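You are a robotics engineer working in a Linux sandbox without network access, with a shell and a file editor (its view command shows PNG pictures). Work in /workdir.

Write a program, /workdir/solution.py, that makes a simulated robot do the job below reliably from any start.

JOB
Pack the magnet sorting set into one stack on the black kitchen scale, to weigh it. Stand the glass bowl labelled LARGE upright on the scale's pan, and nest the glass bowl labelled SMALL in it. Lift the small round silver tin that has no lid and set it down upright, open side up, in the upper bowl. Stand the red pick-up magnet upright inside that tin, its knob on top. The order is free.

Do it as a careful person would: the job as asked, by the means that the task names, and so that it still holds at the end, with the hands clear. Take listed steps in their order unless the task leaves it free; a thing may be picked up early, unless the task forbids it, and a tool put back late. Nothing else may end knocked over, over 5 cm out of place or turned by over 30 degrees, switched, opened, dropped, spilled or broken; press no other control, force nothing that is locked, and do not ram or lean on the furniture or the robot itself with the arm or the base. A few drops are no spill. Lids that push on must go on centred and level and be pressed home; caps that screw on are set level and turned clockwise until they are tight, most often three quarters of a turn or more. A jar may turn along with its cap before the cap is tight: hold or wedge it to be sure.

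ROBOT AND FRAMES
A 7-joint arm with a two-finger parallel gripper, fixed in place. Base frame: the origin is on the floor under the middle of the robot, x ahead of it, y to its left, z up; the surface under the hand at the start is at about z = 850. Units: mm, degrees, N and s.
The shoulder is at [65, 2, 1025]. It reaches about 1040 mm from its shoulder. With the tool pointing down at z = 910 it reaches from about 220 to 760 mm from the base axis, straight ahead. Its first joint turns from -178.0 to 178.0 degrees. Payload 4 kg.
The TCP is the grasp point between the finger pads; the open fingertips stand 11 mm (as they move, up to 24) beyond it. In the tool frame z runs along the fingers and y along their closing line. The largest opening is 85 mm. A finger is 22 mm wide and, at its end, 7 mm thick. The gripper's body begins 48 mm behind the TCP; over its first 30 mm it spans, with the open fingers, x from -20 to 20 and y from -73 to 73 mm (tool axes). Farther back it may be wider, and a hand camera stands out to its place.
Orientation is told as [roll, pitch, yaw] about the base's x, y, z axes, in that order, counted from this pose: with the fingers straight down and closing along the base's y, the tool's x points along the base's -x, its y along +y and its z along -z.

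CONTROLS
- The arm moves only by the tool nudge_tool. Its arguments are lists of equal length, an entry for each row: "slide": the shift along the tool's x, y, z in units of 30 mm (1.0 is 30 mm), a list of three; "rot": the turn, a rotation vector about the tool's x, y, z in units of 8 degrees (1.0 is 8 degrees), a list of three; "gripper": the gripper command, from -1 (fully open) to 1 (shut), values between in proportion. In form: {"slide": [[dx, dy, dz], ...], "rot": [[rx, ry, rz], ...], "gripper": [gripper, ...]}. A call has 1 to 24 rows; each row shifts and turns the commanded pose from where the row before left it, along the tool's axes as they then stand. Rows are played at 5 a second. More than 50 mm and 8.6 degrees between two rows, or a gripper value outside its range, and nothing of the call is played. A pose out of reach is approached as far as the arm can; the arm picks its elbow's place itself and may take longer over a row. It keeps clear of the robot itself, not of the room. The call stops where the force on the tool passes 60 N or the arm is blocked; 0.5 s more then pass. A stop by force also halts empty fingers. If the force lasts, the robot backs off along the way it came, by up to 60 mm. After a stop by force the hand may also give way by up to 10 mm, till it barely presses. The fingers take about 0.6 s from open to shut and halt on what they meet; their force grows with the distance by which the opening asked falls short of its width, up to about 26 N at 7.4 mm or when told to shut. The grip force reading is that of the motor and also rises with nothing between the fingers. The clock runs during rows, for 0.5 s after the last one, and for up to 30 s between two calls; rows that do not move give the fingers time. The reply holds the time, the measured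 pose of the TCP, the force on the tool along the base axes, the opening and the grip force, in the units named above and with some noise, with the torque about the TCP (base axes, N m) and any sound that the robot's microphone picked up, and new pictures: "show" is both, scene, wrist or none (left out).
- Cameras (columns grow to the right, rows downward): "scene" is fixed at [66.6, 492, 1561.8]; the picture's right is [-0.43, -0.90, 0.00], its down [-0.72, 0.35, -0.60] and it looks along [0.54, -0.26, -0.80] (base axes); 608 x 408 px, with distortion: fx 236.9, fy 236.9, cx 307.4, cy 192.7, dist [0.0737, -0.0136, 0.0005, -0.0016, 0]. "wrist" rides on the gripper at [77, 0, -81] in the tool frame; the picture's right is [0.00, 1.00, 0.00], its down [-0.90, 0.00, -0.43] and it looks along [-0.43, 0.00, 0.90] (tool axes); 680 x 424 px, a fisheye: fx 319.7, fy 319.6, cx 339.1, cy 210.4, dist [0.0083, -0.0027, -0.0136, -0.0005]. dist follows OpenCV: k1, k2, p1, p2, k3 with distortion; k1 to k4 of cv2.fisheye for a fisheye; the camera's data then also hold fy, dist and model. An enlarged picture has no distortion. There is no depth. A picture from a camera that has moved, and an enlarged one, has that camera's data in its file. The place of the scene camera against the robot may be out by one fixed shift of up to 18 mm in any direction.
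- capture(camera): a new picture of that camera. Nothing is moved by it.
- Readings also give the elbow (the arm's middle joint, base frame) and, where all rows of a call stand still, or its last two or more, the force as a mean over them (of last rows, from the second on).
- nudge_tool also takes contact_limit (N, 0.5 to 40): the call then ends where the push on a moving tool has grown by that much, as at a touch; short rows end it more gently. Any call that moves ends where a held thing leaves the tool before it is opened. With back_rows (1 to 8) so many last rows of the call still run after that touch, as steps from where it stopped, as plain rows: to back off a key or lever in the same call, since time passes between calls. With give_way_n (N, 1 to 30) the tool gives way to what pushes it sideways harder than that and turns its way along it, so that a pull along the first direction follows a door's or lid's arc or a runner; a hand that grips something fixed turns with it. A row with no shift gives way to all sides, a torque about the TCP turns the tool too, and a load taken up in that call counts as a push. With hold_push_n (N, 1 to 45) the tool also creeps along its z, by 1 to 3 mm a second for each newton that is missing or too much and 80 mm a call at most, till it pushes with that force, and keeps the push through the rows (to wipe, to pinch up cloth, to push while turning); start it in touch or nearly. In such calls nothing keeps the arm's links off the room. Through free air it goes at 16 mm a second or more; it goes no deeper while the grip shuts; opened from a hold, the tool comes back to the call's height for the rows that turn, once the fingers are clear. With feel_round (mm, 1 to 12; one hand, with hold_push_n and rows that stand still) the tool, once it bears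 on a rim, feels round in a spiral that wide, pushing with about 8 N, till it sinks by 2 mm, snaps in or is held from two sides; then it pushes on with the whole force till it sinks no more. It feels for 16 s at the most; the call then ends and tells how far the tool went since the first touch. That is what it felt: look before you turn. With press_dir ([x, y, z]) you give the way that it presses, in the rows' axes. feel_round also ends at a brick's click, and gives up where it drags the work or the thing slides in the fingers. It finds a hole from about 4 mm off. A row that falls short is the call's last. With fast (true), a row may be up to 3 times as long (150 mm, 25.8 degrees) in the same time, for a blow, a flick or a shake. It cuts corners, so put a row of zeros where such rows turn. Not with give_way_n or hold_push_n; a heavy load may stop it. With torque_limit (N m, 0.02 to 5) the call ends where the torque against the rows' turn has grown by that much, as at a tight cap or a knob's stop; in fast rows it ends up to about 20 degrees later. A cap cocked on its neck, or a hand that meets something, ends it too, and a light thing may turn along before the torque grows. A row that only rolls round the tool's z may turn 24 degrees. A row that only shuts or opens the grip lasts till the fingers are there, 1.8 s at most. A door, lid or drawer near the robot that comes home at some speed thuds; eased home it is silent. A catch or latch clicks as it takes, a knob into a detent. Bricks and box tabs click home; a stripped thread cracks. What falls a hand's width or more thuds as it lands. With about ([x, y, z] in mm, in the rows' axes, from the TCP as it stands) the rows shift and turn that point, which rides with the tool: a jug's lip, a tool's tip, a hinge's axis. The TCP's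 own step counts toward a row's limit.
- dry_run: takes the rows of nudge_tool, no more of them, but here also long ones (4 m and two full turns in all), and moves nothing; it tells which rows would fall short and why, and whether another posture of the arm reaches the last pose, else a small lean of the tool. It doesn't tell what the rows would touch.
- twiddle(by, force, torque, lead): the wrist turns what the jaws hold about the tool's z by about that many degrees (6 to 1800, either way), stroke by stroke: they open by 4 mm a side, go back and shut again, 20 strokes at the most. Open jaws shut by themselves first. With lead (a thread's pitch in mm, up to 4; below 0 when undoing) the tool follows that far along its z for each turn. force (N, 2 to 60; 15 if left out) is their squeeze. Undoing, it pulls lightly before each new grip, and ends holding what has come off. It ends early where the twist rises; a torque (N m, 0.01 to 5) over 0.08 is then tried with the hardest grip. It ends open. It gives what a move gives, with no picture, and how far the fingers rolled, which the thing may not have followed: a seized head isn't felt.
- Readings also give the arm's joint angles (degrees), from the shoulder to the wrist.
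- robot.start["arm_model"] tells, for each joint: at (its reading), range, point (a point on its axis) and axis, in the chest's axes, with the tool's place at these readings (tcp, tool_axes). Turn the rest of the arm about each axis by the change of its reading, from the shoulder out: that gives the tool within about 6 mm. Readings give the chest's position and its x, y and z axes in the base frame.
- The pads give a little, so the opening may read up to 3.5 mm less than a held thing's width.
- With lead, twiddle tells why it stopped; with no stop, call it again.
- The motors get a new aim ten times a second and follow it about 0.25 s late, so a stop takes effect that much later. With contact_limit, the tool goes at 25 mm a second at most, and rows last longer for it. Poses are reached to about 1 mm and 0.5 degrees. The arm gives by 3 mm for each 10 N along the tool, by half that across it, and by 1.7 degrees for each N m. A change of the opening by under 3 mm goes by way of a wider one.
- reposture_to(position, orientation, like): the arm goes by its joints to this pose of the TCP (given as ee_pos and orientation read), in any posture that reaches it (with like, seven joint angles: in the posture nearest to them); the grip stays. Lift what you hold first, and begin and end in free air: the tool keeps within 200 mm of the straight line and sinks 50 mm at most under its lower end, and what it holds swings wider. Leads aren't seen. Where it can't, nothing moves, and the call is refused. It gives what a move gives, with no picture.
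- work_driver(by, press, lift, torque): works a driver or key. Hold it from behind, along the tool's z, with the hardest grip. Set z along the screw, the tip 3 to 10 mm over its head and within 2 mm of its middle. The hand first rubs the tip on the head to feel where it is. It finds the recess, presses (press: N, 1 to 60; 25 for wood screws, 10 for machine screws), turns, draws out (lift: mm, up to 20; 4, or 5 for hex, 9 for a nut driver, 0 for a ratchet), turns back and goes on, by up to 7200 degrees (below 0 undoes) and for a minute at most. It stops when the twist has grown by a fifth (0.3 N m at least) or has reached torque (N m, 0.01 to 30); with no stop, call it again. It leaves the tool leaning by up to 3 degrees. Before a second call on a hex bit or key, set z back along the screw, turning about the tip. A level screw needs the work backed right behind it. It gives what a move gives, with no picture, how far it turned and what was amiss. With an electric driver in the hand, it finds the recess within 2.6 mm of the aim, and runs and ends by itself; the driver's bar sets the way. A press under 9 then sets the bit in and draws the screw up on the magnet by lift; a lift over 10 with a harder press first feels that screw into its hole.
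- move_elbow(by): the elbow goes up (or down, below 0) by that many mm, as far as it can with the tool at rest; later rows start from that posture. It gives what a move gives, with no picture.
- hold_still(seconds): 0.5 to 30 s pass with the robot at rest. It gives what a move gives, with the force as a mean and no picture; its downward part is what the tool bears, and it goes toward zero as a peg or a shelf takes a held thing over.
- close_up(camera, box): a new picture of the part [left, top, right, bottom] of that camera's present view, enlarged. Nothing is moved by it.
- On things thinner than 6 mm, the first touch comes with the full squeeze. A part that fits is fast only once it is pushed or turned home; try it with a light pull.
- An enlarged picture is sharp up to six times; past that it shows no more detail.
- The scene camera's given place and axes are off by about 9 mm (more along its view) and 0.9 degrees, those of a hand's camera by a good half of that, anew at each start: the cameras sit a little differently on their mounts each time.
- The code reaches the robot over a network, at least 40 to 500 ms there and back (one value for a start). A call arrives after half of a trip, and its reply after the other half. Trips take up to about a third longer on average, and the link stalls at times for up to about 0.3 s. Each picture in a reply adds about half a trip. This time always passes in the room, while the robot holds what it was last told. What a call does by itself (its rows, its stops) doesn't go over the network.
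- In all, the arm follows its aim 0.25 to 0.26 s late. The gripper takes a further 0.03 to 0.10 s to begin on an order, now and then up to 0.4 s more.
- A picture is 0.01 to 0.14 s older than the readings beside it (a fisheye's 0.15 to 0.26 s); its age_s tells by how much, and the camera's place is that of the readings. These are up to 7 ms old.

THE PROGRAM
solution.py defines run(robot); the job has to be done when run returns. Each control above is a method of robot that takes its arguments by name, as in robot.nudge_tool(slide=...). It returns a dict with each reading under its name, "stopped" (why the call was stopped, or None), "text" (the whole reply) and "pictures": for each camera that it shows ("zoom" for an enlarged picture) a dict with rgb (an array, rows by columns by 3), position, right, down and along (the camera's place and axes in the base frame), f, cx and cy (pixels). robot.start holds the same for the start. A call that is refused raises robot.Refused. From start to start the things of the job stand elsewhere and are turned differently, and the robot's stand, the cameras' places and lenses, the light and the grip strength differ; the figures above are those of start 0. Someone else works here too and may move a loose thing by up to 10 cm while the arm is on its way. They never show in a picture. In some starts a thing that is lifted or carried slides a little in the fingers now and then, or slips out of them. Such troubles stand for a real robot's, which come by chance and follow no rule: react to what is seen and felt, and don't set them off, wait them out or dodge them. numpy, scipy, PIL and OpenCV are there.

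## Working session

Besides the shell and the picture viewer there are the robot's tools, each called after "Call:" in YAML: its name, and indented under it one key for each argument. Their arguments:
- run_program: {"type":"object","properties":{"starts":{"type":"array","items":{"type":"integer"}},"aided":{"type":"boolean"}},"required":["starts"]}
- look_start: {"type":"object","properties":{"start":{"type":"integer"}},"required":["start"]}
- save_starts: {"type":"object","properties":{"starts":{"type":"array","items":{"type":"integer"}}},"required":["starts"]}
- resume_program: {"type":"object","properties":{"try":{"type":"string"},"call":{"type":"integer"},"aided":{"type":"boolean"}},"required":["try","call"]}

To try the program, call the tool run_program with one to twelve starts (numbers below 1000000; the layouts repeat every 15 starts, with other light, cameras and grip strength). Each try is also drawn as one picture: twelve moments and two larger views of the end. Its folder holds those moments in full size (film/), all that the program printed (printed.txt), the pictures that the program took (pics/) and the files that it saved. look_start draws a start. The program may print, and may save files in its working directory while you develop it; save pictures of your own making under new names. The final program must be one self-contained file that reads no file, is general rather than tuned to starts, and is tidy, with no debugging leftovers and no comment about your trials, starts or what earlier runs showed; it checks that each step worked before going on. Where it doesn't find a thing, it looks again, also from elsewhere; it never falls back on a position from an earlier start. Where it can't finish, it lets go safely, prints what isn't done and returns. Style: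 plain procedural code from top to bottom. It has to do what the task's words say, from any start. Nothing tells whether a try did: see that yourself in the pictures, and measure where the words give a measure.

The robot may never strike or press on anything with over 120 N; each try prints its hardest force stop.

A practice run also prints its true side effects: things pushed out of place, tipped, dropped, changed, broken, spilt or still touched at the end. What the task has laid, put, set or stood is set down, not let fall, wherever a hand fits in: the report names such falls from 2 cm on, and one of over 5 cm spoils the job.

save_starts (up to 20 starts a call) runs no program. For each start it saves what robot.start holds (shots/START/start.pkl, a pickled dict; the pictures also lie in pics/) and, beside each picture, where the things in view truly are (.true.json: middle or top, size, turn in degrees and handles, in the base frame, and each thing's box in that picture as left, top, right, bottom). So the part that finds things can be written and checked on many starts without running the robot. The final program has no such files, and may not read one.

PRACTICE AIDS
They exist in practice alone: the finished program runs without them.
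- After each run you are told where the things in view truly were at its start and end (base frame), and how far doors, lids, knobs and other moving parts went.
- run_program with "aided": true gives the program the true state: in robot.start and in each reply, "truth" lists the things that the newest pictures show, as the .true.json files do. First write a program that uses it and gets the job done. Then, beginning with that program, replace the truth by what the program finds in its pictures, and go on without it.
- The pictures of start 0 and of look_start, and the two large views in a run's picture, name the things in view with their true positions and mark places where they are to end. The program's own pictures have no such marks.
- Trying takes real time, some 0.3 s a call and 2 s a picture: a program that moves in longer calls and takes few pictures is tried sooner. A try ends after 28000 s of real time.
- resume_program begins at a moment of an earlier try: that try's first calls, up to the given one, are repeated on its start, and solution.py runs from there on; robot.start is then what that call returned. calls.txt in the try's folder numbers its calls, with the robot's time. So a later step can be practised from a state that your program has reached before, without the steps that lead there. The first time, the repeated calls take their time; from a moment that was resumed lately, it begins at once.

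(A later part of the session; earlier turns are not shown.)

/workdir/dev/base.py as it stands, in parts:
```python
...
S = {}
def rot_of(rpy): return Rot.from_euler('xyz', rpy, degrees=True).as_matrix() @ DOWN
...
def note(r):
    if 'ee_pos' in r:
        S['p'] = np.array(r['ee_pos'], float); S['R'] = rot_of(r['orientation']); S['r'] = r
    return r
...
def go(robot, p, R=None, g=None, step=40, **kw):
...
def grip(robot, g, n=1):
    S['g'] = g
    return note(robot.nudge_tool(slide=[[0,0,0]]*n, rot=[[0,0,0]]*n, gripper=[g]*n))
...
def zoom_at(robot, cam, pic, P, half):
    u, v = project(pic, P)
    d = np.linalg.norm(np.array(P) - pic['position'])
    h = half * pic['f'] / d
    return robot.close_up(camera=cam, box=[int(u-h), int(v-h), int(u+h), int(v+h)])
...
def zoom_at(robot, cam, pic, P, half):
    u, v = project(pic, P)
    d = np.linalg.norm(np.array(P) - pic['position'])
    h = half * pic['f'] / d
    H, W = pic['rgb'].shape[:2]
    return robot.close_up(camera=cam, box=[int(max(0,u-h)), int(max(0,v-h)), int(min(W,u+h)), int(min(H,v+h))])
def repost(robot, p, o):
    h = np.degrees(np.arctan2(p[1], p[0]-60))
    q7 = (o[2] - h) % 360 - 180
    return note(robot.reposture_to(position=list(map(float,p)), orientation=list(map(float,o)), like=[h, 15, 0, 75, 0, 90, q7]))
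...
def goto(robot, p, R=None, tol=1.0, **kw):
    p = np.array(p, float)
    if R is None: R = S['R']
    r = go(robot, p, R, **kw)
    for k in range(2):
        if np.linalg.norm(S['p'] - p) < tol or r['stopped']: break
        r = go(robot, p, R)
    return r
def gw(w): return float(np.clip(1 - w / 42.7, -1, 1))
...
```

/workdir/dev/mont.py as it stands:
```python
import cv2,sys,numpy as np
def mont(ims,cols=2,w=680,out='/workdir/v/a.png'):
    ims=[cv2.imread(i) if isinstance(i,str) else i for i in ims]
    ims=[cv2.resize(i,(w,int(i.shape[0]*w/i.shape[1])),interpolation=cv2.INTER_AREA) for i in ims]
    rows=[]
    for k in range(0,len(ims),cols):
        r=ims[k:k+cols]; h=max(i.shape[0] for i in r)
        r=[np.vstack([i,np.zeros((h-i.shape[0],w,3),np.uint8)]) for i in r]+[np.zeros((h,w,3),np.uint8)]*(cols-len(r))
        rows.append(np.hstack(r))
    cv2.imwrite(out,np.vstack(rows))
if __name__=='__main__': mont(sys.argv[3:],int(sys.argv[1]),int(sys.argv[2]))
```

Call:
run_program:
  starts: [0]
  aided: true

```text
start 0: the program ran to its end; ended at 88 s after 62 calls; force stops 0; side effects: pickup magnet is still touched; picture: runs/006_start0/film.png
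truly, at the start (base frame, mm): glass bowl middle [731.0, 290.0, 890.0], turned -90.0 degrees; kitchen scale pan top [368.0, 465.0, 868.0], turned -90.0 degrees; glass bowl middle [499.0, 16.0, 890.0], turned -90.0 degrees; silver disc tin middle [548.0, 254.0, 871.0], turned 61.0 degrees; pick-up magnet middle [325.0, 316.0, 872.0], turned -118.0 degrees; plywood base board middle [619.0, 155.0, 856.0], turned -85.0 degrees; tied cable bundle middle [607.0, -82.0, 861.0], turned -90.0 degrees
truly, at the end (base frame, mm): glass bowl middle [731.0, 290.0, 890.0], turned -90.0 degrees; kitchen scale pan top [368.0, 465.0, 868.0], turned -90.0 degrees; glass bowl middle [499.0, 16.0, 890.0], turned -90.0 degrees; silver disc tin middle [549.0, 249.0, 902.0], turned 61.0 degrees; pick-up magnet middle [547.0, 249.0, 919.0], turned -118.0 degrees; plywood base board middle [619.0, 155.0, 856.0], turned -85.0 degrees; bend of the ribbon cable middle [723.0, 89.0, 870.0], turned to 0.0 degrees (shut -80.0, open 80.0); bend of the ribbon cable middle [746.0, 30.0, 884.0], turned to 0.0 degrees (shut -80.0, open 80.0); kitchen scale middle [350.0, 465.0, 859.0], turned -90.0 degrees; blue binder clip lever middle [692.0, 525.0, 855.0], turned to -0.0 degrees (shut 0.0, open 160.0); blue binder clip lever middle [691.0, 525.0, 852.0], turned to -0.0 degrees (shut 0.0, open 160.0); blue binder clip jaw middle [683.0, 540.0, 856.0], turned to -0.0 degrees (shut 0.0, open 38.0); kitchen scale tare button middle [264.0, 410.0, 869.0], slid to -0.0 (shut 0.0, open 2.0); blue binder clip middle [683.0, 540.0, 854.0], turned -150.0 degrees; bend of the ribbon cable middle [741.0, -25.0, 879.0], turned to 0.1 degrees (shut -80.0, open 80.0); tied cable bundle middle [607.0, -82.0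, 861.0], turned -90.0 degrees
truly, parts that move: kitchen scale tare button slides from 0 (shut) to 2 (open) mm: -0 at the start, -0 to -0 on the way, -0 at the end; bend of the ribbon cable turns from -80 (shut) to 80 (open) degrees: 0 at the start, 0 to 0 on the way, 0 at the end; bend of the ribbon cable turns from -80 (shut) to 80 (open) degrees: 0 at the start, 0 to 0 on the way, 0 at the end; blue binder clip jaw turns from 0 (shut) to 38 (open) degrees: -0 at the start, -0 to -0 on the way, -0 at the end; bend of the ribbon cable turns from -80 (shut) to 80 (open) degrees: 0.1 at the start, 0.1 to 0.1 on the way, 0.1 at the end; bend of the ribbon cable turns from -80 (shut) to 80 (open) degrees: 0.1 at the start, 0.1 to 0.1 on the way, 0.1 at the end; left clip arm turns from -50 (shut) to 60 (open) degrees: -0 at the start, -0 to -0 on the way, -0 at the end; helping hands cross bar turns from -20 (shut) to 20 (open) degrees: 0 at the start, 0 to 0 on the way, 0 at the end
]
    pick-up magnet [548.0, 256.0, 913.0] tilt 2 [890.0, 936.0]
STOP stopped in row 15: the force on the tool changed by as much as was asked; the commanded pose now lies on the row's line, as far along as the tool got
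70.6 [548.1, 257.0, 920.1] [-0.2, -0.2, -60.1] F [-0.9, 0.0, 0.4] T [0.03, -0.01, 0.01] w 21.0 26.0 stopped in row 15: the force on the tool changed by as much as was asked; the commanded pose now lies on the row's line, as far along as the tool got
    glass bowl [731.0, 290.0, 890.0] tilt 0 [862.0, 918.0]
    glass bowl [499.0, 16.0, 890.0] tilt 0 [862.0, 918.0]
    silver disc tin [550.0, 258.0, 871.0] tilt 0 [862.0, 881.0]
    pick-up magnet [548.0, 257.0, 889.0] tilt 2 [866.0, 912.0]
    glass bowl [731.0, 290.0, 890.0] tilt 0 [862.0, 918.0]
    glass bowl [499.0, 16.0, 890.0] tilt 0 [862.0, 918.0]
    silver disc tin [546.0, 254.0, 897.0] tilt 0 [887.0, 906.0]
    pick-up magnet [543.0, 253.0, 914.0] tilt 1 [891.0, 937.0]
STOP stopped in row 16: the force on the tool changed by as much as was asked; the commanded pose now lies on the row's line, as far along as the tool got
78.8 [544.8, 252.8, 920.1] [-0.1, -0.4, -60.1] F [-0.3, -0.2, 0.5] T [0.06, -0.03, 0.03] w 21.0 26.4 stopped in row 16: the force on the tool changed by as much as was asked; the commanded pose now lies on the row's line, as far along as the tool got
    glass bowl [731.0, 290.0, 890.0] tilt 0 [862.0, 918.0]
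    glass bowl [499.0, 16.0, 890.0] tilt 0 [862.0, 918.0]
    silver disc tin [547.0, 253.0, 871.0] tilt 0 [862.0, 881.0]
    pick-up magnet [545.0, 253.0, 889.0] tilt 2 [866.0, 912.0]
    glass bowl [731.0, 290.0, 890.0] tilt 0 [862.0, 918.0]
    glass bowl [499.0, 16.0, 890.0] tilt 0 [862.0, 918.0]
    silver disc tin [550.0, 250.0, 895.0] tilt 0 [886.0, 905.0]
    pick-up magnet [548.0, 249.0, 913.0] tilt 1 [890.0, 936.0]
STOP stopped in row 15: the force on the tool changed by as much as was asked; the commanded pose now lies on the row's line, as far along as the tool got
86.9 [548.0, 248.8, 920.1] [0.0, 0.3, -60.2] F [0.1, -0.1, 1.2] T [-0.02, 0.02, -0.01] w 21.0 26.0 stopped in row 15: the force on the tool changed by as much as was asked; the commanded pose now lies on the row's line, as far along as the tool got
    glass bowl [731.0, 290.0, 890.0] tilt 0 [862.0, 918.0]
    glass bowl [499.0, 16.0, 890.0] tilt 0 [862.0, 918.0]
    silver disc tin [549.0, 250.0, 871.0] tilt 0 [862.0, 881.0]
    pick-up magnet [547.0, 249.0, 889.0] tilt 2 [866.0, 912.0]
```

```bash
cd /workdir; grep -v -e STOP -e bowl runs/006_start0/printed.txt | cut -c1-120
```

```text
4.5 [450.6, 250.0, 1100.2] [-0.1, 0.0, -59.7] F [0.7, -0.1, -0.4] T [-0.04, -0.01, 0.0] w 84.9 0.0 None
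   J [34.2, 20.8, 2.8, 70.7, -1.0, 88.6, 88.7]
11.2 [622.9, 219.8, 885.8] [0.4, -0.1, -60.1] F [0.8, 0.5, 1.0] T [0.01, -0.05, 0.0] w 0.0 20.9 stopped in row 10: the f
17.1 [619.8, 219.2, 886.1] [0.0, 0.3, -60.2] F [-1.0, 0.5, 1.4] T [0.01, 0.0, 0.01] w 21.2 0.5 stopped in row 10: the fo
22.7 [621.8, 220.6, 884.4] [0.2, -0.1, -59.6] F [-0.4, -0.5, 0.1] T [0.01, 0.03, -0.02] w 40.0 0.3 stopped in row 11: th
27.3 [620.3, 220.0, 880.8] [-0.1, 0.0, -60.2] F [0.1, -1.1, 0.2] T [0.0, 0.0, 0.04] w 59.7 0.1 stopped in row 12: the fo
34.6 [620.1, 220.5, 872.8] [0.1, 0.1, -59.9] F [-0.7, -0.6, 0.8] T [0.01, 0.03, -0.03] w 85.4 0.8 stopped in row 17: the
48.2 [325.6, 316.0, 903.4] [0.0, 0.1, -60.0] F [-0.2, 1.4, 0.0] T [0.01, 0.04, -0.02] w 21.0 25.8 None
    silver disc tin [548.0, 254.0, 871.0] tilt 0 [862.0, 881.0]
    pick-up magnet [546.0, 255.0, 913.0] tilt 2 [890.0, 936.0]
57.5 [547.3, 252.8, 920.2] [0.1, -0.3, -60.2] F [0.1, 0.3, 0.4] T [0.01, 0.02, -0.02] w 21.0 25.6 stopped in row 17: the
    silver disc tin [549.0, 253.0, 871.0] tilt 0 [862.0, 881.0]
    pick-up magnet [547.0, 253.0, 889.0] tilt 1 [866.0, 912.0]
    silver disc tin [552.0, 255.0, 897.0] tilt 0 [887.0, 906.0]
    pick-up magnet [550.0, 254.0, 914.0] tilt 1 [891.0, 937.0]
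64.4 [549.3, 253.1, 920.0] [0.2, 0.1, -60.1] F [0.0, -0.7, 1.1] T [-0.04, 0.0, 0.02] w 21.0 26.0 stopped in row 17: the 
    silver disc tin [551.0, 254.0, 871.0] tilt 0 [862.0, 881.0]
    pick-up magnet [549.0, 253.0, 889.0] tilt 1 [866.0, 912.0]
    silver disc tin [550.0, 257.0, 896.0] tilt 0 [886.0, 905.0]
    pick-up magnet [548.0, 256.0, 913.0] tilt 2 [890.0, 936.0]
70.6 [548.1, 257.0, 920.1] [-0.2, -0.2, -60.1] F [-0.9, 0.0, 0.4] T [0.03, -0.01, 0.01] w 21.0 26.0 stopped in row 15: t
    silver disc tin [550.0, 258.0, 871.0] tilt 0 [862.0, 881.0]
    pick-up magnet [548.0, 257.0, 889.0] tilt 2 [866.0, 912.0]
    silver disc tin [546.0, 254.0, 897.0] tilt 0 [887.0, 906.0]
    pick-up magnet [543.0, 253.0, 914.0] tilt 1 [891.0, 937.0]
78.8 [544.8, 252.8, 920.1] [-0.1, -0.4, -60.1] F [-0.3, -0.2, 0.5] T [0.06, -0.03, 0.03] w 21.0 26.4 stopped in row 16: 
    silver disc tin [547.0, 253.0, 871.0] tilt 0 [862.0, 881.0]
    pick-up magnet [545.0, 253.0, 889.0] tilt 2 [866.0, 912.0]
    silver disc tin [550.0, 250.0, 895.0] tilt 0 [886.0, 905.0]
    pick-up magnet [548.0, 249.0, 913.0] tilt 1 [890.0, 936.0]
86.9 [548.0, 248.8, 920.1] [0.0, 0.3, -60.2] F [0.1, -0.1, 1.2] T [-0.02, 0.02, -0.01] w 21.0 26.0 stopped in row 15: th
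    silver disc tin [549.0, 250.0, 871.0] tilt 0 [862.0, 881.0]
    pick-up magnet [547.0, 249.0, 889.0] tilt 2 [866.0, 912.0]
```

```bash
cd /workdir; ls runs/005_start0/film; python3 -c "
import cv2
i=cv2.imread('runs/005_start0/film.png'); print(i.shape); cv2.imwrite('v/a.png',cv2.resize(i,None,fx=1200/i.shape[1],fy=1200/i.shape[1],interpolation=cv2.INTER_AREA))"
```

```text
00_0s.png
01_11s.png
02_22s.png
03_40s.png
04_51s.png
05_63s.png
06_72s.png
07_86s.png
08_97s.png
09_116s.png
10_131s.png
11_142s.png
(1000, 1280, 3)
```

View /workdir/v/a.png

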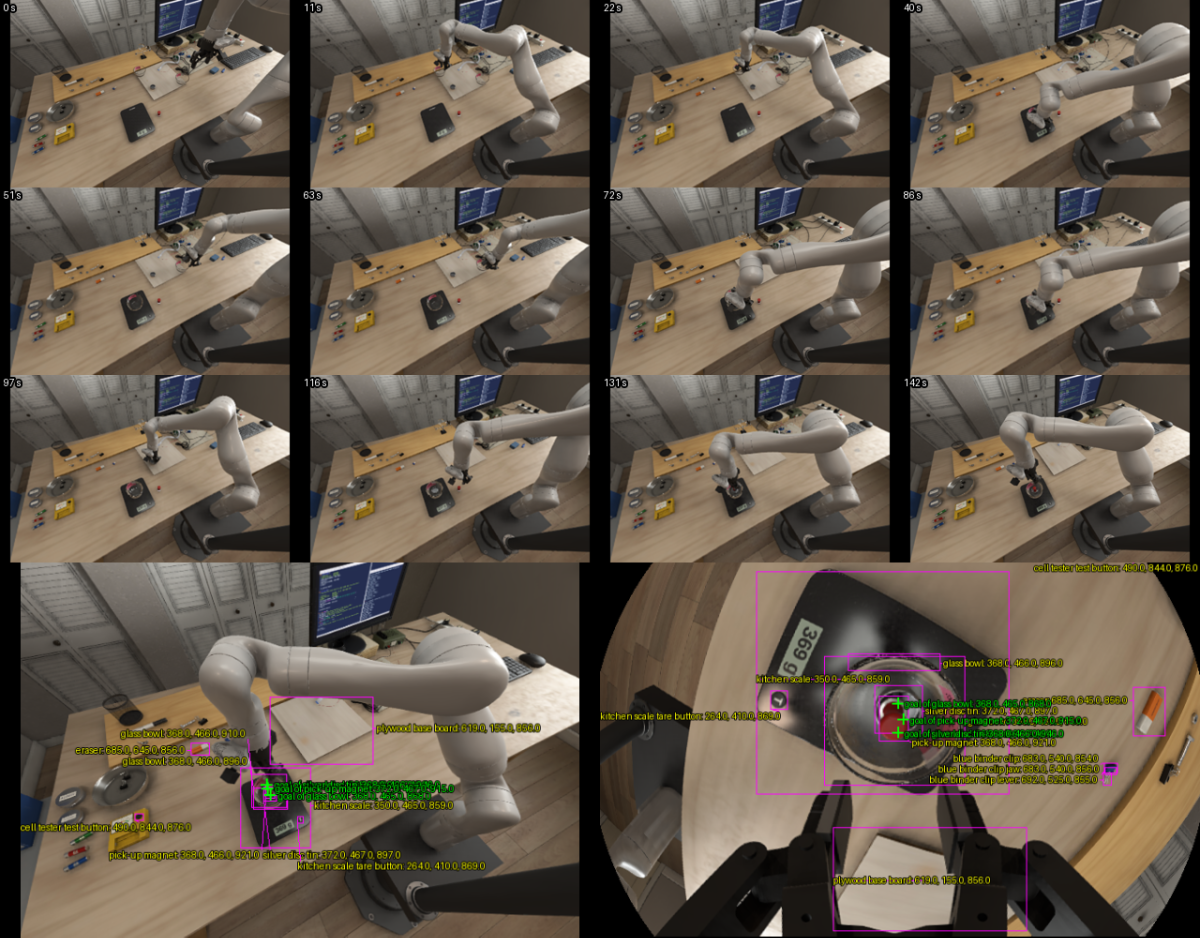

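```bash
cd /workdir; cat dev/base.py > solution.py; cat >> solution.py <<'EOF'
LOG = []
def truth(r):
    T = r['truth']
    return {n: [t for t in T if t['name'] == m] for n, m in dict(bowl='glass bowl', tin='silver disc tin', mag='pick-up magnet', pan='kitchen scale pan').items()}
K = {}
def update(r):
    t = truth(r)
    for n in ('tin', 'mag'):
        if t[n]: K[n] = t[n][0]
    if t['pan']: K['pan'] = dict(centre=t['pan'][0]['top'])
    if len(t['bowl']) == 2: K['large'], K['small'] = t['bowl']
def snap(robot, tag, P=None, half=60):
    r = note(robot.capture(camera='wrist')); update(r)
    e = dict(tag=tag, pic=r['pictures']['wrist'], p=S['p'], R=S['R'], truth=r['truth'], w=r['grip_width'])
    if P is not None:
        try: e['zoom'] = zoom_at(robot, 'wrist', e['pic'], K[P]['centre'], half)['pictures']['zoom']
        except Exception as x: print('nozoom', x)
    LOG.append(e)
    return r
def rel(n, tag):
    c = np.array(K[n]['centre']); print(tag, n, 't', S['r']['time'], 'at', c, 'in hand', np.round(S['R'].T @ (c - S['p']), 1), 'tilt', K[n].get('tilt'), 'w', S['r']['grip_width'])
def head(c): return np.degrees(np.arctan2(c[1], c[0]-60))
def rim_pose(c, ztop, az, overlap, lean=13):
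    u = np.array([np.cos(np.radians(az)), np.sin(np.radians(az)), 0])
    R = rot_of([lean, 0, az - 90])
    rim = np.array([c[0], c[1], ztop]) - 50.8 * u
    return rim + R[:, 2] * (overlap - 24), R
def pitched(yaw, t): return rot_of([0,0,yaw]) @ Rot.from_euler('y', t, degrees=True).as_matrix()
def pose(n, c, ztop, az):
    if n in ('large', 'small'): return rim_pose(c, ztop, az, 22 if n == 'large' else 13)
    return np.array([c[0], c[1], ztop + (22.4 - 11 if n == 'tin' else 24 - 16)]), rot_of([0, 0, az - 90])
def run(robot):
    try: job(robot)
    finally: pickle.dump(LOG, open('log.pkl', 'wb'))
def job(robot):
    note(robot.start); S['g'] = -1; update(robot.start)
    LOG.append(dict(tag='start', pic=robot.start['pictures']['wrist'], p=S['p'], R=S['R'], truth=robot.start['truth'], w=85))
    repost(robot, [430,120,1200], [0,0,90]); snap(robot, 'survey')
    go(robot, [430,220,1220], pitched(90, -22)); snap(robot, 'survey')
    go(robot, [480,0,1220], pitched(180, 22)); snap(robot, 'survey')
    go(robot, [430,-220,1220], pitched(-90, -22)); snap(robot, 'survey')
    go(robot, [430,-50,1200], pitched(-90, 0)); snap(robot, 'survey')
    go(robot, [430,150,1200], pitched(-90, 10)); snap(robot, 'survey')
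    K0 = {n: np.array(K[n]['centre']) for n in K}
    c = K['pan']['centre']; az = head(c)
    go(robot, [c[0], c[1], 1100], rot_of([0,0,az-90])); snap(robot, 'scale', 'pan', 150)
    for n, height, half in [('large', 56, 70), ('small', 56, 70), ('tin', 19, 40), ('mag', 45, 45)]:
      for attempt in range(4):
        w = dict(large=30, small=30, tin=62, mag=50)[n]
        for k in range(3):
            c = np.array(K[n]['centre']); az = head(c); top = c[2] + height / 2
            p, R = pose(n, c, top, az)
            go(robot, [S['p'][0], S['p'][1], max(S['p'][2], 1010)], g=gw(w))
            go(robot, [p[0], p[1], 1020], R); snap(robot, 'look_' + n, n, half)
            if np.linalg.norm(K[n]['centre'] - c) > 3: print('MOVED high', n, c, K[n]['centre']); continue
            goto(robot, p + [0,0,50], R); snap(robot, 'hover_' + n, n, half)
            if np.linalg.norm(K[n]['centre'] - c) > 3: print('MOVED hover', n, c, K[n]['centre']); continue
            goto(robot, p, R); snap(robot, 'at_' + n)
            if np.linalg.norm(K[n]['centre'] - c) > 3: print('MOVED at', n, c, K[n]['centre']); continue
            break
        if K[n]['tilt'] > 20: print('TIPPED', n, K[n]); return
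        grip(robot, 1); p0 = S['p']; rel(n, 'grip')
        foot = dict(large=868, small=882, tin=888, mag=892)[n]
        dz = dict(large=895, small=935, tin=950, mag=950)[n] - (top - height)
        r = go(robot, S['p'] + [0,0,dz], R, step=20); snap(robot, 'held_' + n, n, half); rel(n, 'lifted')
        if r['stopped'] or S['r']['grip_width'] < 2: print('LOST on lift', r['text'][-300:]); robot.hold_still(seconds=1); snap(robot, 'lost'); rel(n, 'lost'); continue
        c = np.array(K[dict(large='pan', small='large', tin='small', mag='tin')[n]]['centre'])
        p, R = pose(n, c, foot + height, head(c))
        r = go(robot, [p[0], p[1], S['p'][2]], R); snap(robot, 'over_' + n, n, half); rel(n, 'over')
        if r['stopped'] or S['r']['grip_width'] < 2: print('LOST on way', r['text'][-300:]); robot.hold_still(seconds=1); snap(robot, 'lost'); rel(n, 'lost'); continue
        c2 = np.array(K[dict(large='pan', small='large', tin='small', mag='tin')[n]]['centre'])
        if np.linalg.norm(c2 - c) > 3: print('MOVED target', n, c, c2)
        off = c2 - K[n]['centre']; off[2] = foot + height / 2 + 22 - K[n]['centre'][2]
        goto(robot, S['p'] + off * [1,1,0], R)
        goto(robot, S['p'] + off * [0,0,1], R); snap(robot, 'low_' + n, n, half); rel(n, 'low')
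        r = go(robot, S['p'] - [0,0,30], R, step=2, contact_limit=3); snap(robot, 'down_' + n); rel(n, 'down')
        grip(robot, gw(dict(large=20, small=20, tin=48, mag=36)[n]))
        go(robot, S['p'] - R[:,2]*30, R); go(robot, [S['p'][0], S['p'][1], 1030], R); snap(robot, 'after_' + n, n, 75); rel(n, 'after')
        break
    for n in K: print(n, K0[n], K[n]['centre'], K[n].get('tilt'), K[n].get('foot_top_z'))
EOF
```

```text
(no output)
```

Call:
run_program:
  starts: [1,2,8]
  aided: true

```text
start 1: the program crashed; ended at 4 s after 2 calls; force stops 0; side effects: none; picture: runs/007_start1/film.png
truly, at the start (base frame, mm): glass bowl middle [731.0, 240.0, 890.0], turned -90.0 degrees; kitchen scale pan top [368.0, 415.0, 868.0], turned -90.0 degrees; glass bowl middle [499.0, -34.0, 890.0], turned -90.0 degrees; silver disc tin middle [529.0, 171.0, 871.0], turned 138.0 degrees; pick-up magnet middle [255.0, 79.0, 872.0], turned 99.0 degrees; tied cable bundle middle [607.0, -132.0, 861.0], turned -90.0 degrees; video cable middle [663.0, -218.0, 862.0]; foam screen wiper middle [480.0, -370.0, 865.0]; bend of the ribbon cable middle [728.0, -162.0, 889.0], turned to -0.0 degrees (shut -80.0, open 80.0); bend of the ribbon cable middle [721.0, -123.0, 869.0], turned to 0.1 degrees (shut -80.0, open 80.0); red magnet lead middle [714.0, -155.0, 859.0]; plywood base board middle [619.0, 105.0, 856.0], turned -85.0 degrees; bend of the ribbon cable middle [741.0, -75.0, 879.0], turned to 0.1 degrees (shut -80.0, open 80.0); bend of the ribbon cable middle [763.0, -156.0, 898.0], turned to 0.0 degrees (shut -80.0, open 80.0); bend of the ribbon cable middle [746.0, -20.0, 884.0], turned to 0.0 degrees (shut -80.0, open 80.0); white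 jumper wire middle [757.0, -207.0, 886.0]
truly, at the end (base frame, mm): glass bowl middle [731.0, 240.0, 890.0], turned -90.0 degrees; kitchen scale pan top [368.0, 415.0, 868.0], turned -90.0 degrees; glass bowl middle [499.0, -34.0, 890.0], turned -90.0 degrees; silver disc tin middle [529.0, 171.0, 871.0], turned 138.0 degrees; pick-up magnet middle [255.0, 79.0, 872.0], turned 99.0 degrees; plywood base board middle [619.0, 105.0, 856.0], turned -85.0 degrees; kitchen scale tare button middle [264.0, 360.0, 869.0], slid to -0.0 (shut 0.0, open 2.0); bend of the ribbon cable middle [723.0, 39.0, 870.0], turned to 0.0 degrees (shut -80.0, open 80.0)
truly, parts that move: bend of the ribbon cable turns from -80 (shut) to 80 (open) degrees: -0 at the start, -0 to -0 on the way, -0 at the end; bend of the ribbon cable turns from -80 (shut) to 80 (open) degrees: 0.1 at the start, 0.1 to 0.1 on the way, 0.1 at the end; bend of the ribbon cable turns from -80 (shut) to 80 (open) degrees: 0.1 at the start, 0.1 to 0.1 on the way, 0.1 at the end; bend of the ribbon cable turns from -80 (shut) to 80 (open) degrees: 0 at the start, 0 to 0 on the way, 0 at the end; bend of the ribbon cable turns from -80 (shut) to 80 (open) degrees: 0 at the start, 0 to 0 on the way, 0 at the end; kitchen scale tare button slides from 0 (shut) to 2 (open) mm: -0 at the start, -0 to -0 on the way, -0 at the end; bend of the ribbon cable turns from -80 (shut) to 80 (open) degrees: 0 at the start, 0 to 0 on the way, 0 at the end
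Traceback (most recent call last):
  File "solution.py", line 111, in run
    try: job(robot)
         ~~~^^^^^^^
  File "solution.py", line 116, in job
    repost(robot, [430,120,1200], [0,0,90]); snap(robot, 'survey')
                                             ~~~~^^^^^^^^^^^^^^^^^
  File "solution.py", line 92, in snap
    e = dict(tag=tag, pic=r['pictures']['wrist'], p=S['p'], R=S['R'], truth=r['truth'], w=r['grip_width'])
                                                                                          ~^^^^^^^^^^^^^^
KeyError: 'grip_width'

start 2: the program crashed; ended at 3 s after 2 calls; force stops 0; side effects: none; picture: runs/007_start2/film.png
truly, at the start (base frame, mm): glass bowl middle [781.0, 190.0, 890.0], turned -90.0 degrees; kitchen scale pan top [418.0, 365.0, 868.0], turned -90.0 degrees; glass bowl middle [549.0, -84.0, 890.0], turned -90.0 degrees; silver disc tin middle [606.0, 103.0, 871.0], turned 46.0 degrees; pick-up magnet middle [359.0, 12.0, 872.0], turned -162.0 degrees; foam screen wiper middle [530.0, -420.0, 865.0]; tied cable bundle middle [657.0, -182.0, 861.0], turned -90.0 degrees; usb stick middle [500.0, -500.0, 854.0], turned -65.0 degrees; video cable middle [713.0, -267.0, 862.0]
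truly, at the end (base frame, mm): glass bowl middle [781.0, 190.0, 890.0], turned -90.0 degrees; kitchen scale pan top [418.0, 365.0, 868.0], turned -90.0 degrees; glass bowl middle [549.0, -84.0, 890.0], turned -90.0 degrees; silver disc tin middle [606.0, 103.0, 871.0], turned 46.0 degrees; pick-up magnet middle [359.0, 12.0, 872.0], turned -162.0 degrees; kitchen scale tare button middle [314.0, 310.0, 869.0], slid to -0.0 (shut 0.0, open 2.0); kitchen scale middle [400.0, 365.0, 859.0], turned -90.0 degrees; plywood base board middle [669.0, 55.0, 856.0], turned -85.0 degrees
truly, parts that move: kitchen scale tare button slides from 0 (shut) to 2 (open) mm: -0 at the start, -0 to -0 on the way, -0 at the end
Traceback (most recent call last):
  File "solution.py", line 111, in run
    try: job(robot)
         ~~~^^^^^^^
  File "solution.py", line 116, in job
    repost(robot, [430,120,1200], [0,0,90]); snap(robot, 'survey')
                                             ~~~~^^^^^^^^^^^^^^^^^
  File "solution.py", line 92, in snap
    e = dict(tag=tag, pic=r['pictures']['wrist'], p=S['p'], R=S['R'], truth=r['truth'], w=r['grip_width'])
                                                                                          ~^^^^^^^^^^^^^^
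KeyError: 'grip_width'

start 8: the program crashed; ended at 3 s after 2 calls; force stops 0; side effects: none; picture: runs/007_start8/film.png
truly, at the start (base frame, mm): glass bowl middle [731.0, -360.0, 890.0], turned -90.0 degrees; kitchen scale pan top [368.0, -185.0, 868.0], turned -90.0 degrees; glass bowl middle [499.0, -634.0, 890.0], turned -90.0 degrees; silver disc tin middle [541.0, -435.0, 871.0], turned 120.0 degrees; pick-up magnet middle [253.0, -404.0, 872.0], turned -137.0 degrees; kitchen scale middle [350.0, -185.0, 859.0], turned -90.0 degrees; kitchen scale tare button middle [264.0, -240.0, 869.0], slid to -0.0 (shut 0.0, open 2.0)
truly, at the end (base frame, mm): glass bowl middle [731.0, -360.0, 890.0], turned -90.0 degrees; kitchen scale pan top [368.0, -185.0, 868.0], turned -90.0 degrees; glass bowl middle [499.0, -634.0, 890.0], turned -90.0 degrees; silver disc tin middle [541.0, -435.0, 871.0], turned 120.0 degrees; pick-up magnet middle [253.0, -404.0, 872.0], turned -137.0 degrees; cell tester test button middle [490.0, 194.0, 876.0], slid to -0.0 (shut 0.0, open 5.0); cell tester middle [469.0, 225.0, 862.0], turned -90.0 degrees; small binder clip jaw middle [626.0, 240.0, 870.0], turned to -0.0 degrees (shut 0.0, open 38.0); steel parts dish middle [625.0, 235.0, 871.0], turned -90.0 degrees; aa battery middle [437.0, 350.0, 857.0], turned -82.0 degrees; small binder clip jaw middle [660.0, 231.0, 870.0], turned to -0.0 degrees (shut 0.0, open 38.0); aa battery middle [507.0, 345.0, 857.0], turned -78.0 degrees; aa battery middle [472.0, 355.0, 857.0], turned -95.0 degrees; screw tin lid middle [580.0, 375.0, 867.0], turned -90.0 degrees; eraser middle [685.0, -5.0, 856.0], turned -82.0 degrees
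truly, parts that move: kitchen scale tare button slides from 0 (shut) to 2 (open) mm: -0 at the start, -0 to -0 on the way, -0 at the end; cell tester test button slides from 0 (shut) to 5 (open) mm: -0 at the start, -0 to -0 on the way, -0 at the end; small binder clip jaw turns from 0 (shut) to 38 (open) degrees: -0 at the start, -0 to -0 on the way, -0 at the end; small binder clip jaw turns from 0 (shut) to 38 (open) degrees: -0 at the start, -0 to -0 on the way, -0 at the end
Traceback (most recent call last):
  File "solution.py", line 111, in run
    try: job(robot)
         ~~~^^^^^^^
  File "solution.py", line 116, in job
    repost(robot, [430,120,1200], [0,0,90]); snap(robot, 'survey')
                                             ~~~~^^^^^^^^^^^^^^^^^
  File "solution.py", line 92, in snap
    e = dict(tag=tag, pic=r['pictures']['wrist'], p=S['p'], R=S['R'], truth=r['truth'], w=r['grip_width'])
                                                                                          ~^^^^^^^^^^^^^^
KeyError: 'grip_width'
```

```bash
cd /workdir; sed -i "s/w=r\['grip_width'\])/w=S['r']['grip_width'])/" solution.py; sed -i "s/^def run(robot):/def run(robot):\n    import sys; sys.stdout = open('out.txt', 'w')/" solution.py; sed -i "s/    finally: pickle.dump(LOG, open('log.pkl', 'wb'))/    finally: pickle.dump(LOG, open('log.pkl', 'wb')); sys.stdout.flush()/" solution.py; cp solution.py dev/aided1.py
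```

```text
(no output)
```

Call:
run_program:
  starts: [1,2,8]
  aided: true

```text
start 1: the program ran to its end; ended at 152 s after 139 calls; force stops 0; side effects: none; picture: runs/008_start1/film.png
truly, at the start (base frame, mm): glass bowl middle [731.0, 240.0, 890.0], turned -90.0 degrees; kitchen scale pan top [368.0, 415.0, 868.0], turned -90.0 degrees; glass bowl middle [499.0, -34.0, 890.0], turned -90.0 degrees; silver disc tin middle [529.0, 171.0, 871.0], turned 138.0 degrees; pick-up magnet middle [255.0, 79.0, 872.0], turned 99.0 degrees; tied cable bundle middle [607.0, -132.0, 861.0], turned -90.0 degrees; video cable middle [663.0, -218.0, 862.0]; foam screen wiper middle [480.0, -370.0, 865.0]; bend of the ribbon cable middle [728.0, -162.0, 889.0], turned to -0.0 degrees (shut -80.0, open 80.0); bend of the ribbon cable middle [721.0, -123.0, 869.0], turned to 0.1 degrees (shut -80.0, open 80.0); red magnet lead middle [714.0, -155.0, 859.0]; plywood base board middle [619.0, 105.0, 856.0], turned -85.0 degrees; bend of the ribbon cable middle [741.0, -75.0, 879.0], turned to 0.1 degrees (shut -80.0, open 80.0); bend of the ribbon cable middle [763.0, -156.0, 898.0], turned to 0.0 degrees (shut -80.0, open 80.0); bend of the ribbon cable middle [746.0, -20.0, 884.0], turned to 0.0 degrees (shut -80.0, open 80.0); white jumper wire middle [757.0, -207.0, 886.0]
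truly, at the end (base frame, mm): glass bowl middle [367.0, 417.0, 896.0], turned -56.0 degrees; kitchen scale pan top [368.0, 415.0, 868.0], turned -90.0 degrees; glass bowl middle [367.0, 417.0, 910.0], turned -33.0 degrees; silver disc tin middle [367.0, 419.0, 896.0], turned 173.0 degrees; pick-up magnet middle [366.0, 418.0, 914.0], turned 130.0 degrees; kitchen scale middle [350.0, 415.0, 859.0], turned -90.0 degrees; kitchen scale tare button middle [264.0, 360.0, 869.0], slid to -0.0 (shut 0.0, open 2.0); blue binder clip jaw middle [683.0, 490.0, 856.0], turned to -0.0 degrees (shut 0.0, open 38.0); blue binder clip middle [683.0, 490.0, 854.0], turned -150.0 degrees; eraser middle [685.0, 595.0, 856.0], turned -82.0 degrees; cell tester test button middle [490.0, 794.0, 876.0], slid to -0.0 (shut 0.0, open 5.0); plywood base board middle [619.0, 105.0, 856.0], turned -85.0 degrees
truly, parts that move: bend of the ribbon cable turns from -80 (shut) to 80 (open) degrees: -0 at the start, -0 to -0 on the way, -0 at the end; bend of the ribbon cable turns from -80 (shut) to 80 (open) degrees: 0.1 at the start, 0.1 to 0.1 on the way, 0.1 at the end; bend of the ribbon cable turns from -80 (shut) to 80 (open) degrees: 0.1 at the start, 0.1 to 0.1 on the way, 0.1 at the end; bend of the ribbon cable turns from -80 (shut) to 80 (open) degrees: 0 at the start, 0 to 0 on the way, 0 at the end; bend of the ribbon cable turns from -80 (shut) to 80 (open) degrees: 0 at the start, 0 to 0 on the way, 0 at the end; kitchen scale tare button slides from 0 (shut) to 2 (open) mm: -0 at the start, -0 to -0 on the way, -0 at the end; bend of the ribbon cable turns from -80 (shut) to 80 (open) degrees: 0 at the start, 0 to 0 on the way, -0 at the end; bend of the ribbon cable turns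 from -80 (shut) to 80 (open) degrees: 0 at the start, 0 to 0 on the way, 0 at the end

start 2: the program ran to its end; ended at 120 s after 138 calls; force stops 0; side effects: none; picture: runs/008_start2/film.png
truly, at the start (base frame, mm): glass bowl middle [781.0, 190.0, 890.0], turned -90.0 degrees; kitchen scale pan top [418.0, 365.0, 868.0], turned -90.0 degrees; glass bowl middle [549.0, -84.0, 890.0], turned -90.0 degrees; silver disc tin middle [606.0, 103.0, 871.0], turned 46.0 degrees; pick-up magnet middle [359.0, 12.0, 872.0], turned -162.0 degrees; foam screen wiper middle [530.0, -420.0, 865.0]; tied cable bundle middle [657.0, -182.0, 861.0], turned -90.0 degrees; usb stick middle [500.0, -500.0, 854.0], turned -65.0 degrees; video cable middle [713.0, -267.0, 862.0]
truly, at the end (base frame, mm): glass bowl middle [418.0, 366.0, 896.0], turned -59.0 degrees; kitchen scale pan top [418.0, 365.0, 868.0], turned -90.0 degrees; glass bowl middle [418.0, 366.0, 910.0], turned -36.0 degrees; silver disc tin middle [421.0, 367.0, 897.0], turned 81.0 degrees; pick-up magnet middle [420.0, 367.0, 914.0], turned -119.0 degrees; kitchen scale middle [400.0, 365.0, 859.0], turned -90.0 degrees; kitchen scale tare button middle [314.0, 310.0, 869.0], slid to -0.0 (shut 0.0, open 2.0); blue binder clip jaw middle [733.0, 440.0, 856.0], turned to -0.0 degrees (shut 0.0, open 38.0); blue binder clip middle [733.0, 440.0, 854.0], turned -150.0 degrees; eraser middle [735.0, 545.0, 856.0], turned -82.0 degrees; cell tester plunger contact middle [486.0, 743.0, 869.0], slid to 0.0 (shut 0.0, open 7.0); cell tester test button middle [540.0, 744.0, 876.0], slid to -0.0 (shut 0.0, open 5.0); plywood base board middle [669.0, 55.0, 856.0], turned -85.0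 degrees
truly, parts that move: kitchen scale tare button slides from 0 (shut) to 2 (open) mm: -0 at the start, -0 to -0 on the way, -0 at the end; blue binder clip jaw turns from 0 (shut) to 38 (open) degrees: -0 at the start, -0 to -0 on the way, -0 at the end; blue binder clip lever turns from 0 (shut) to 160 (open) degrees: -0 at the start, -0 to -0 on the way, -0 at the end; bend of the ribbon cable turns from -80 (shut) to 80 (open) degrees: 0 at the start, 0 to 0 on the way, 0 at the end; left clip arm turns from -50 (shut) to 60 (open) degrees: -0 at the start, -0 to -0 on the way, -0 at the end; magnifier turns from -60 (shut) to 35 (open) degrees: 0 at the start, 0 to 0 on the way, 0 at the end; helping hands cross bar turns from -20 (shut) to 20 (open) degrees: 0 at the start, 0 to 0 on the way, 0 at the end; bend of the ribbon cable turns from -80 (shut) to 80 (open) degrees: 0 at the start, 0 to 0 on the way, 0 at the end

start 8: the program ran to its end; ended at 137 s after 143 calls; force stops 0; side effects: none; picture: runs/008_start8/film.png
truly, at the start (base frame, mm): glass bowl middle [731.0, -360.0, 890.0], turned -90.0 degrees; kitchen scale pan top [368.0, -185.0, 868.0], turned -90.0 degrees; glass bowl middle [499.0, -634.0, 890.0], turned -90.0 degrees; silver disc tin middle [541.0, -435.0, 871.0], turned 120.0 degrees; pick-up magnet middle [253.0, -404.0, 872.0], turned -137.0 degrees; kitchen scale middle [350.0, -185.0, 859.0], turned -90.0 degrees; kitchen scale tare button middle [264.0, -240.0, 869.0], slid to -0.0 (shut 0.0, open 2.0)
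truly, at the end (base frame, mm): glass bowl middle [365.0, -186.0, 896.0], turned -91.0 degrees; kitchen scale pan top [368.0, -185.0, 868.0], turned -90.0 degrees; glass bowl middle [365.0, -186.0, 912.0], turned -65.0 degrees; silver disc tin middle [365.0, -188.0, 899.0], turned 131.0 degrees; pick-up magnet middle [365.0, -187.0, 916.0], turned -104.0 degrees; kitchen scale middle [350.0, -185.0, 859.0], turned -90.0 degrees; kitchen scale tare button middle [264.0, -240.0, 869.0], slid to -0.0 (shut 0.0, open 2.0); blue binder clip jaw middle [683.0, -110.0, 856.0], turned to -0.0 degrees (shut 0.0, open 38.0); blue binder clip middle [683.0, -110.0, 854.0], turned -150.0 degrees; blue binder clip lever middle [691.0, -125.0, 855.0], turned to -0.0 degrees (shut 0.0, open 160.0); blue binder clip lever middle [691.0, -125.0, 852.0], turned to -0.0 degrees (shut 0.0, open 160.0); eraser middle [685.0, -5.0, 856.0], turned -82.0 degrees; cell tester test button middle [490.0, 194.0, 876.0], slid to -0.0 (shut 0.0, open 5.0); plywood base board middle [618.0, -495.0, 856.0], turned -85.0 degrees
truly, parts that move: kitchen scale tare button slides from 0 (shut) to 2 (open) mm: -0 at the start, -0 to -0 on the way, -0 at the end; cell tester test button slides from 0 (shut) to 5 (open) mm: -0 at the start, -0 to -0 on the way, -0 at the end; small binder clip jaw turns from 0 (shut) to 38 (open) degrees: -0 at the start, -0 to -0 on the way, -0 at the end; small binder clip jaw turns from 0 (shut) to 38 (open) degrees: -0 at the start, -0 to -0 on the way, -0 at the end; blue binder clip jaw turns from 0 (shut) to 38 (open) degrees: -0 at the start, -0 to -0 on the way, -0 at the end; blue binder clip lever turns from 0 (shut) to 160 (open) degrees: -0 at the start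, -0 to -0 on the way, -0 at the end; blue binder clip lever turns from 0 (shut) to 160 (open) degrees: -0 at the start, -0 to -0 on the way, -0 at the end; cell tester spring contact slides from 0 (shut) to 1 (open) mm: -0 at the start, -0 to -0 on the way, -0 at the end
```

```bash
cd /workdir; ls runs/008_start1; for s in 1 2 8; do grep -v STOP runs/008_start$s/out.txt | cut -c1-130; done
```

```text
calls.txt
film
film.png
log.pkl
out.txt
pics
printed.txt
solution.py
grip large t 36.9 at [731. 240. 890.] in hand [ 0.9 42.6 40.7] tilt 0 w 5.2
lifted large t 38.1 at [730. 239. 921.] in hand [-0.2 41.5 41. ] tilt 1 w 5.2
over large t 41.7 at [367. 413. 921.] in hand [ 0.9 42.  41.4] tilt 1 w 5.2
low large t 45.6 at [369. 414. 919.] in hand [-0.8 42.1 40.6] tilt 1 w 5.2
down large t 50.0 at [369. 417. 896.] in hand [ 0.7 42.1 40.8] tilt 0 w 5.2
after large t 53.8 at [369. 416. 896.] in hand [ -0.8  24.4 145.8] tilt 0 w 20.1
grip small t 66.3 at [499. -34. 890.] in hand [-0.6 42.6 50.4] tilt 0 w 5.2
lifted small t 68.0 at [499. -34. 961.] in hand [-1.1 41.8 51.2] tilt 1 w 5.2
over small t 71.9 at [369. 415. 963.] in hand [-0.9 41.9 49.9] tilt 1 w 5.2
low small t 76.7 at [368. 416. 930.] in hand [-0.6 42.  51.3] tilt 1 w 5.2
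down small t 80.7 at [366. 416. 911.] in hand [-0.  41.9 50.3] tilt 1 w 5.2
after small t 84.8 at [366. 416. 911.] in hand [  1.   30.7 128.5] tilt 1 w 19.8
grip tin t 96.3 at [529. 171. 871.] in hand [-0.2 -0.9 21. ] tilt 0 w 40.3
lifted tin t 98.0 at [530. 171. 960.] in hand [ 0.5  0.1 19.6] tilt 0 w 40.3
over tin t 101.3 at [365. 416. 957.] in hand [ 0.2 -0.6 19.8] tilt 1 w 40.3
low tin t 108.1 at [367. 417. 921.] in hand [-0.7  0.1 19.9] tilt 0 w 40.3
down tin t 112.6 at [367. 418. 897.] in hand [-0.4 -0.2 19.3] tilt 0 w 40.3
after tin t 116.6 at [367. 418. 897.] in hand [ -1.4   1.7 135.5] tilt 0 w 48.0
grip mag t 129.5 at [255.  79. 872.] in hand [ 0.4 -0.2 31. ] tilt 0 w 20.6
lifted mag t 131.5 at [256.  80. 974.] in hand [ 0.4  0.6 29.1] tilt 0 w 20.6
over mag t 135.0 at [366. 419. 975.] in hand [ 0.2  0.6 27.5] tilt 1 w 20.6
low mag t 141.6 at [366. 418. 935.] in hand [ 0.3 -0.  29.7] tilt 1 w 20.6
down mag t 146.0 at [366. 418. 914.] in hand [ 0.4 -0.2 29.1] tilt 0 w 20.6
after mag t 150.8 at [366. 418. 914.] in hand [ -1.6   1.5 116.6] tilt 0 w 36.2
tin [529. 171. 871.] [367.0, 419.0, 896.0] 0 [887.0, 906.0]
mag [255.  79. 872.] [366.0, 418.0, 914.0] 0 [891.0, 936.0]
pan [368. 415. 868.] [368.0, 415.0, 868.0] None None
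large [731. 240. 890.] [367.0, 417.0, 896.0] 0 [868.0, 924.0]
small [499. -34. 890.] [367.0, 417.0, 910.0] 0 [882.0, 938.0]
grip large t 27.1 at [781. 190. 890.] in hand [-0.5 42.8 40.6] tilt 0 w 5.0
lifted large t 28.1 at [779. 190. 922.] in hand [-0.9 42.3 40. ] tilt 1 w 5.0
over large t 31.0 at [417. 364. 924.] in hand [-0.9 41.5 40.7] tilt 1 w 5.0
low large t 33.8 at [418. 366. 918.] in hand [-0.5 42.5 40.3] tilt 1 w 5.0
down large t 37.2 at [418. 366. 896.] in hand [-1.1 42.1 40.8] tilt 1 w 5.0
after large t 40.6 at [418. 366. 896.] in hand [ -1.1  27.9 142.7] tilt 0 w 20.2
grip small t 51.1 at [549. -84. 890.] in hand [ 0.3 42.7 50.3] tilt 0 w 4.4
lifted small t 52.5 at [550. -85. 962.] in hand [-1.  42.7 50.5] tilt 1 w 4.4
over small t 56.4 at [418. 364. 962.] in hand [-0.8 42.1 50.4] tilt 1 w 4.4
low small t 61.8 at [419. 366. 932.] in hand [-0.6 42.3 50.4] tilt 1 w 4.4
down small t 65.6 at [418. 366. 910.] in hand [ 0.  41.8 50.5] tilt 0 w 4.4
after small t 68.8 at [418. 366. 910.] in hand [  0.4  30.3 127.5] tilt 0 w 20.0
grip tin t 80.1 at [606. 103. 871.] in hand [ 0.  -0.8 20. ] tilt 0 w 39.5
lifted tin t 81.7 at [606. 104. 958.] in hand [-0.3 -0.2 20.1] tilt 0 w 39.5
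over tin t 84.5 at [419. 367. 959.] in hand [ 0.2 -0.5 19.9] tilt 0 w 39.5
low tin t 87.2 at [419. 366. 920.] in hand [-0.   0.1 20.2] tilt 0 w 39.5
down tin t 91.0 at [420. 367. 897.] in hand [-0.1  0.4 19.6] tilt 0 w 39.5
after tin t 94.5 at [420. 367. 897.] in hand [1.000e-01 9.000e-01 1.317e+02] tilt 0 w 47.4
grip mag t 104.4 at [359.  12. 872.] in hand [-0.  -0.3 30.7] tilt 0 w 20.7
lifted mag t 106.2 at [358.  12. 972.] in hand [-0.3  0.3 30.4] tilt 0 w 20.7
over mag t 109.3 at [423. 368. 973.] in hand [ 0.1  0.3 29.6] tilt 0 w 20.7
low mag t 112.9 at [420. 365. 935.] in hand [-0.7 -0.4 30.7] tilt 0 w 20.7
down mag t 116.5 at [420. 367. 914.] in hand [-0.5 -0.3 30. ] tilt 0 w 20.7
after mag t 119.6 at [420. 367. 914.] in hand [ -0.6   0.7 115.6] tilt 0 w 35.9
tin [606. 103. 871.] [421.0, 367.0, 897.0] 0 [887.0, 906.0]
mag [359.  12. 872.] [420.0, 367.0, 914.0] 0 [891.0, 937.0]
pan [418. 365. 868.] [418.0, 365.0, 868.0] None None
large [781. 190. 890.] [418.0, 366.0, 896.0] 0 [868.0, 924.0]
small [549. -84. 890.] [418.0, 366.0, 910.0] 0 [882.0, 938.0]
grip large t 31.2 at [ 731. -360.  890.] in hand [ 0.2 43.6 41.1] tilt 0 w 5.2
lifted large t 32.2 at [ 730. -359.  922.] in hand [-0.5 42.1 41.2] tilt 1 w 5.2
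over large t 35.6 at [ 368. -186.  919.] in hand [-0.6 41.9 41.7] tilt 1 w 5.2
low large t 37.9 at [ 369. -184.  919.] in hand [ 0.1 42.3 41.5] tilt 1 w 5.2
down large t 41.9 at [ 367. -184.  897.] in hand [-0.1 41.9 40.6] tilt 1 w 5.2
after large t 45.3 at [ 367. -184.  896.] in hand [  0.2  24.6 143. ] tilt 0 w 20.3
grip small t 56.8 at [ 499. -634.  890.] in hand [-1.  43.9 49.7] tilt 0 w 4.0
lifted small t 58.2 at [ 498. -631.  962.] in hand [ 0.2 41.7 49.3] tilt 1 w 4.0
over small t 62.0 at [ 365. -181.  960.] in hand [ 0.1 41.9 49.9] tilt 2 w 4.0
low small t 67.8 at [ 366. -186.  932.] in hand [-0.5 41.9 50.3] tilt 2 w 4.0
down small t 71.5 at [ 365. -186.  913.] in hand [-0.7 41.9 49.9] tilt 1 w 4.0
after small t 74.8 at [ 365. -186.  913.] in hand [ -1.   32.1 127.1] tilt 1 w 19.9
grip tin t 89.1 at [ 541. -435.  871.] in hand [ 0.5 -0.3 21.8] tilt 0 w 40.1
lifted tin t 90.8 at [ 542. -436.  960.] in hand [ 0.3 -0.2 21.8] tilt 0 w 40.1
over tin t 93.7 at [ 363. -185.  959.] in hand [ 0.3  0.2 21.9] tilt 0 w 40.1
low tin t 99.5 at [ 365. -187.  919.] in hand [ 0.2 -0.2 21.9] tilt 0 w 40.1
down tin t 103.3 at [ 364. -188.  899.] in hand [ 0.2 -0.2 21.5] tilt 0 w 40.1
after tin t 106.9 at [ 364. -188.  899.] in hand [ -0.2  -1.  129.7] tilt 0 w 48.1
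grip mag t 118.9 at [ 253. -404.  872.] in hand [-0.5 -0.2 31. ] tilt 0 w 20.7
lifted mag t 120.7 at [ 252. -405.  973.] in hand [-1.1  0.2 29.9] tilt 0 w 20.7
over mag t 123.4 at [ 365. -189.  973.] in hand [-1.2  0.1 30.7] tilt 0 w 20.7
low mag t 128.3 at [ 364. -187.  936.] in hand [-0.4  0.1 30.8] tilt 1 w 20.7
down mag t 132.5 at [ 365. -187.  916.] in hand [-0.4 -0.5 30.3] tilt 0 w 20.7
after mag t 135.9 at [ 365. -187.  916.] in hand [ -0.2   1.1 114.1] tilt 0 w 35.9
tin [ 541. -435.  871.] [365.0, -188.0, 899.0] 0 [890.0, 908.0]
mag [ 253. -404.  872.] [365.0, -187.0, 916.0] 0 [893.0, 939.0]
pan [ 368. -185.  868.] [368.0, -185.0, 868.0] None None
large [ 731. -360.  890.] [365.0, -186.0, 896.0] 0 [868.0, 924.0]
small [ 499. -634.  890.] [365.0, -186.0, 912.0] 0 [884.0, 940.0]
```

```bash
cd /workdir; cat > dev/data.py <<'EOF'
import pickle, numpy as np, cv2, glob
from mont import mont
def load(d): return pickle.load(open(f'/workdir/runs/{d}/log.pkl','rb'))
def bgr(p): return p['rgb'][:,:,::-1].copy()
def T(e,n):
    m=dict(large='glass bowl',small='glass bowl',tin='silver disc tin',mag='pick-up magnet',pan='kitchen scale pan')[n]
    l=[t for t in e['truth'] if t['name']==m]
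    t=l[1] if n=='small' else l[0]
    return np.array(t.get('centre',t.get('top')))
EOF
cd dev; python3 -c "
from data import *
L=load('008_start8'); print([e['tag'] for e in L])
mont([bgr(e['pic']) for e in L if e['tag'] in('survey',)]+[bgr(e['pic']) for e in load('008_start2') if e['tag'] in('survey',)],3,450)"
```

```text
['start', 'survey', 'survey', 'survey', 'survey', 'survey', 'survey', 'scale', 'look_large', 'hover_large', 'at_large', 'held_large', 'over_large', 'low_large', 'down_large', 'after_large', 'look_small', 'hover_small', 'at_small', 'held_small', 'over_small', 'low_small', 'down_small', 'after_small', 'look_tin', 'hover_tin', 'at_tin', 'held_tin', 'over_tin', 'low_tin', 'down_tin', 'after_tin', 'look_mag', 'hover_mag', 'at_mag', 'held_mag', 'over_mag', 'low_mag', 'down_mag', 'after_mag']
```

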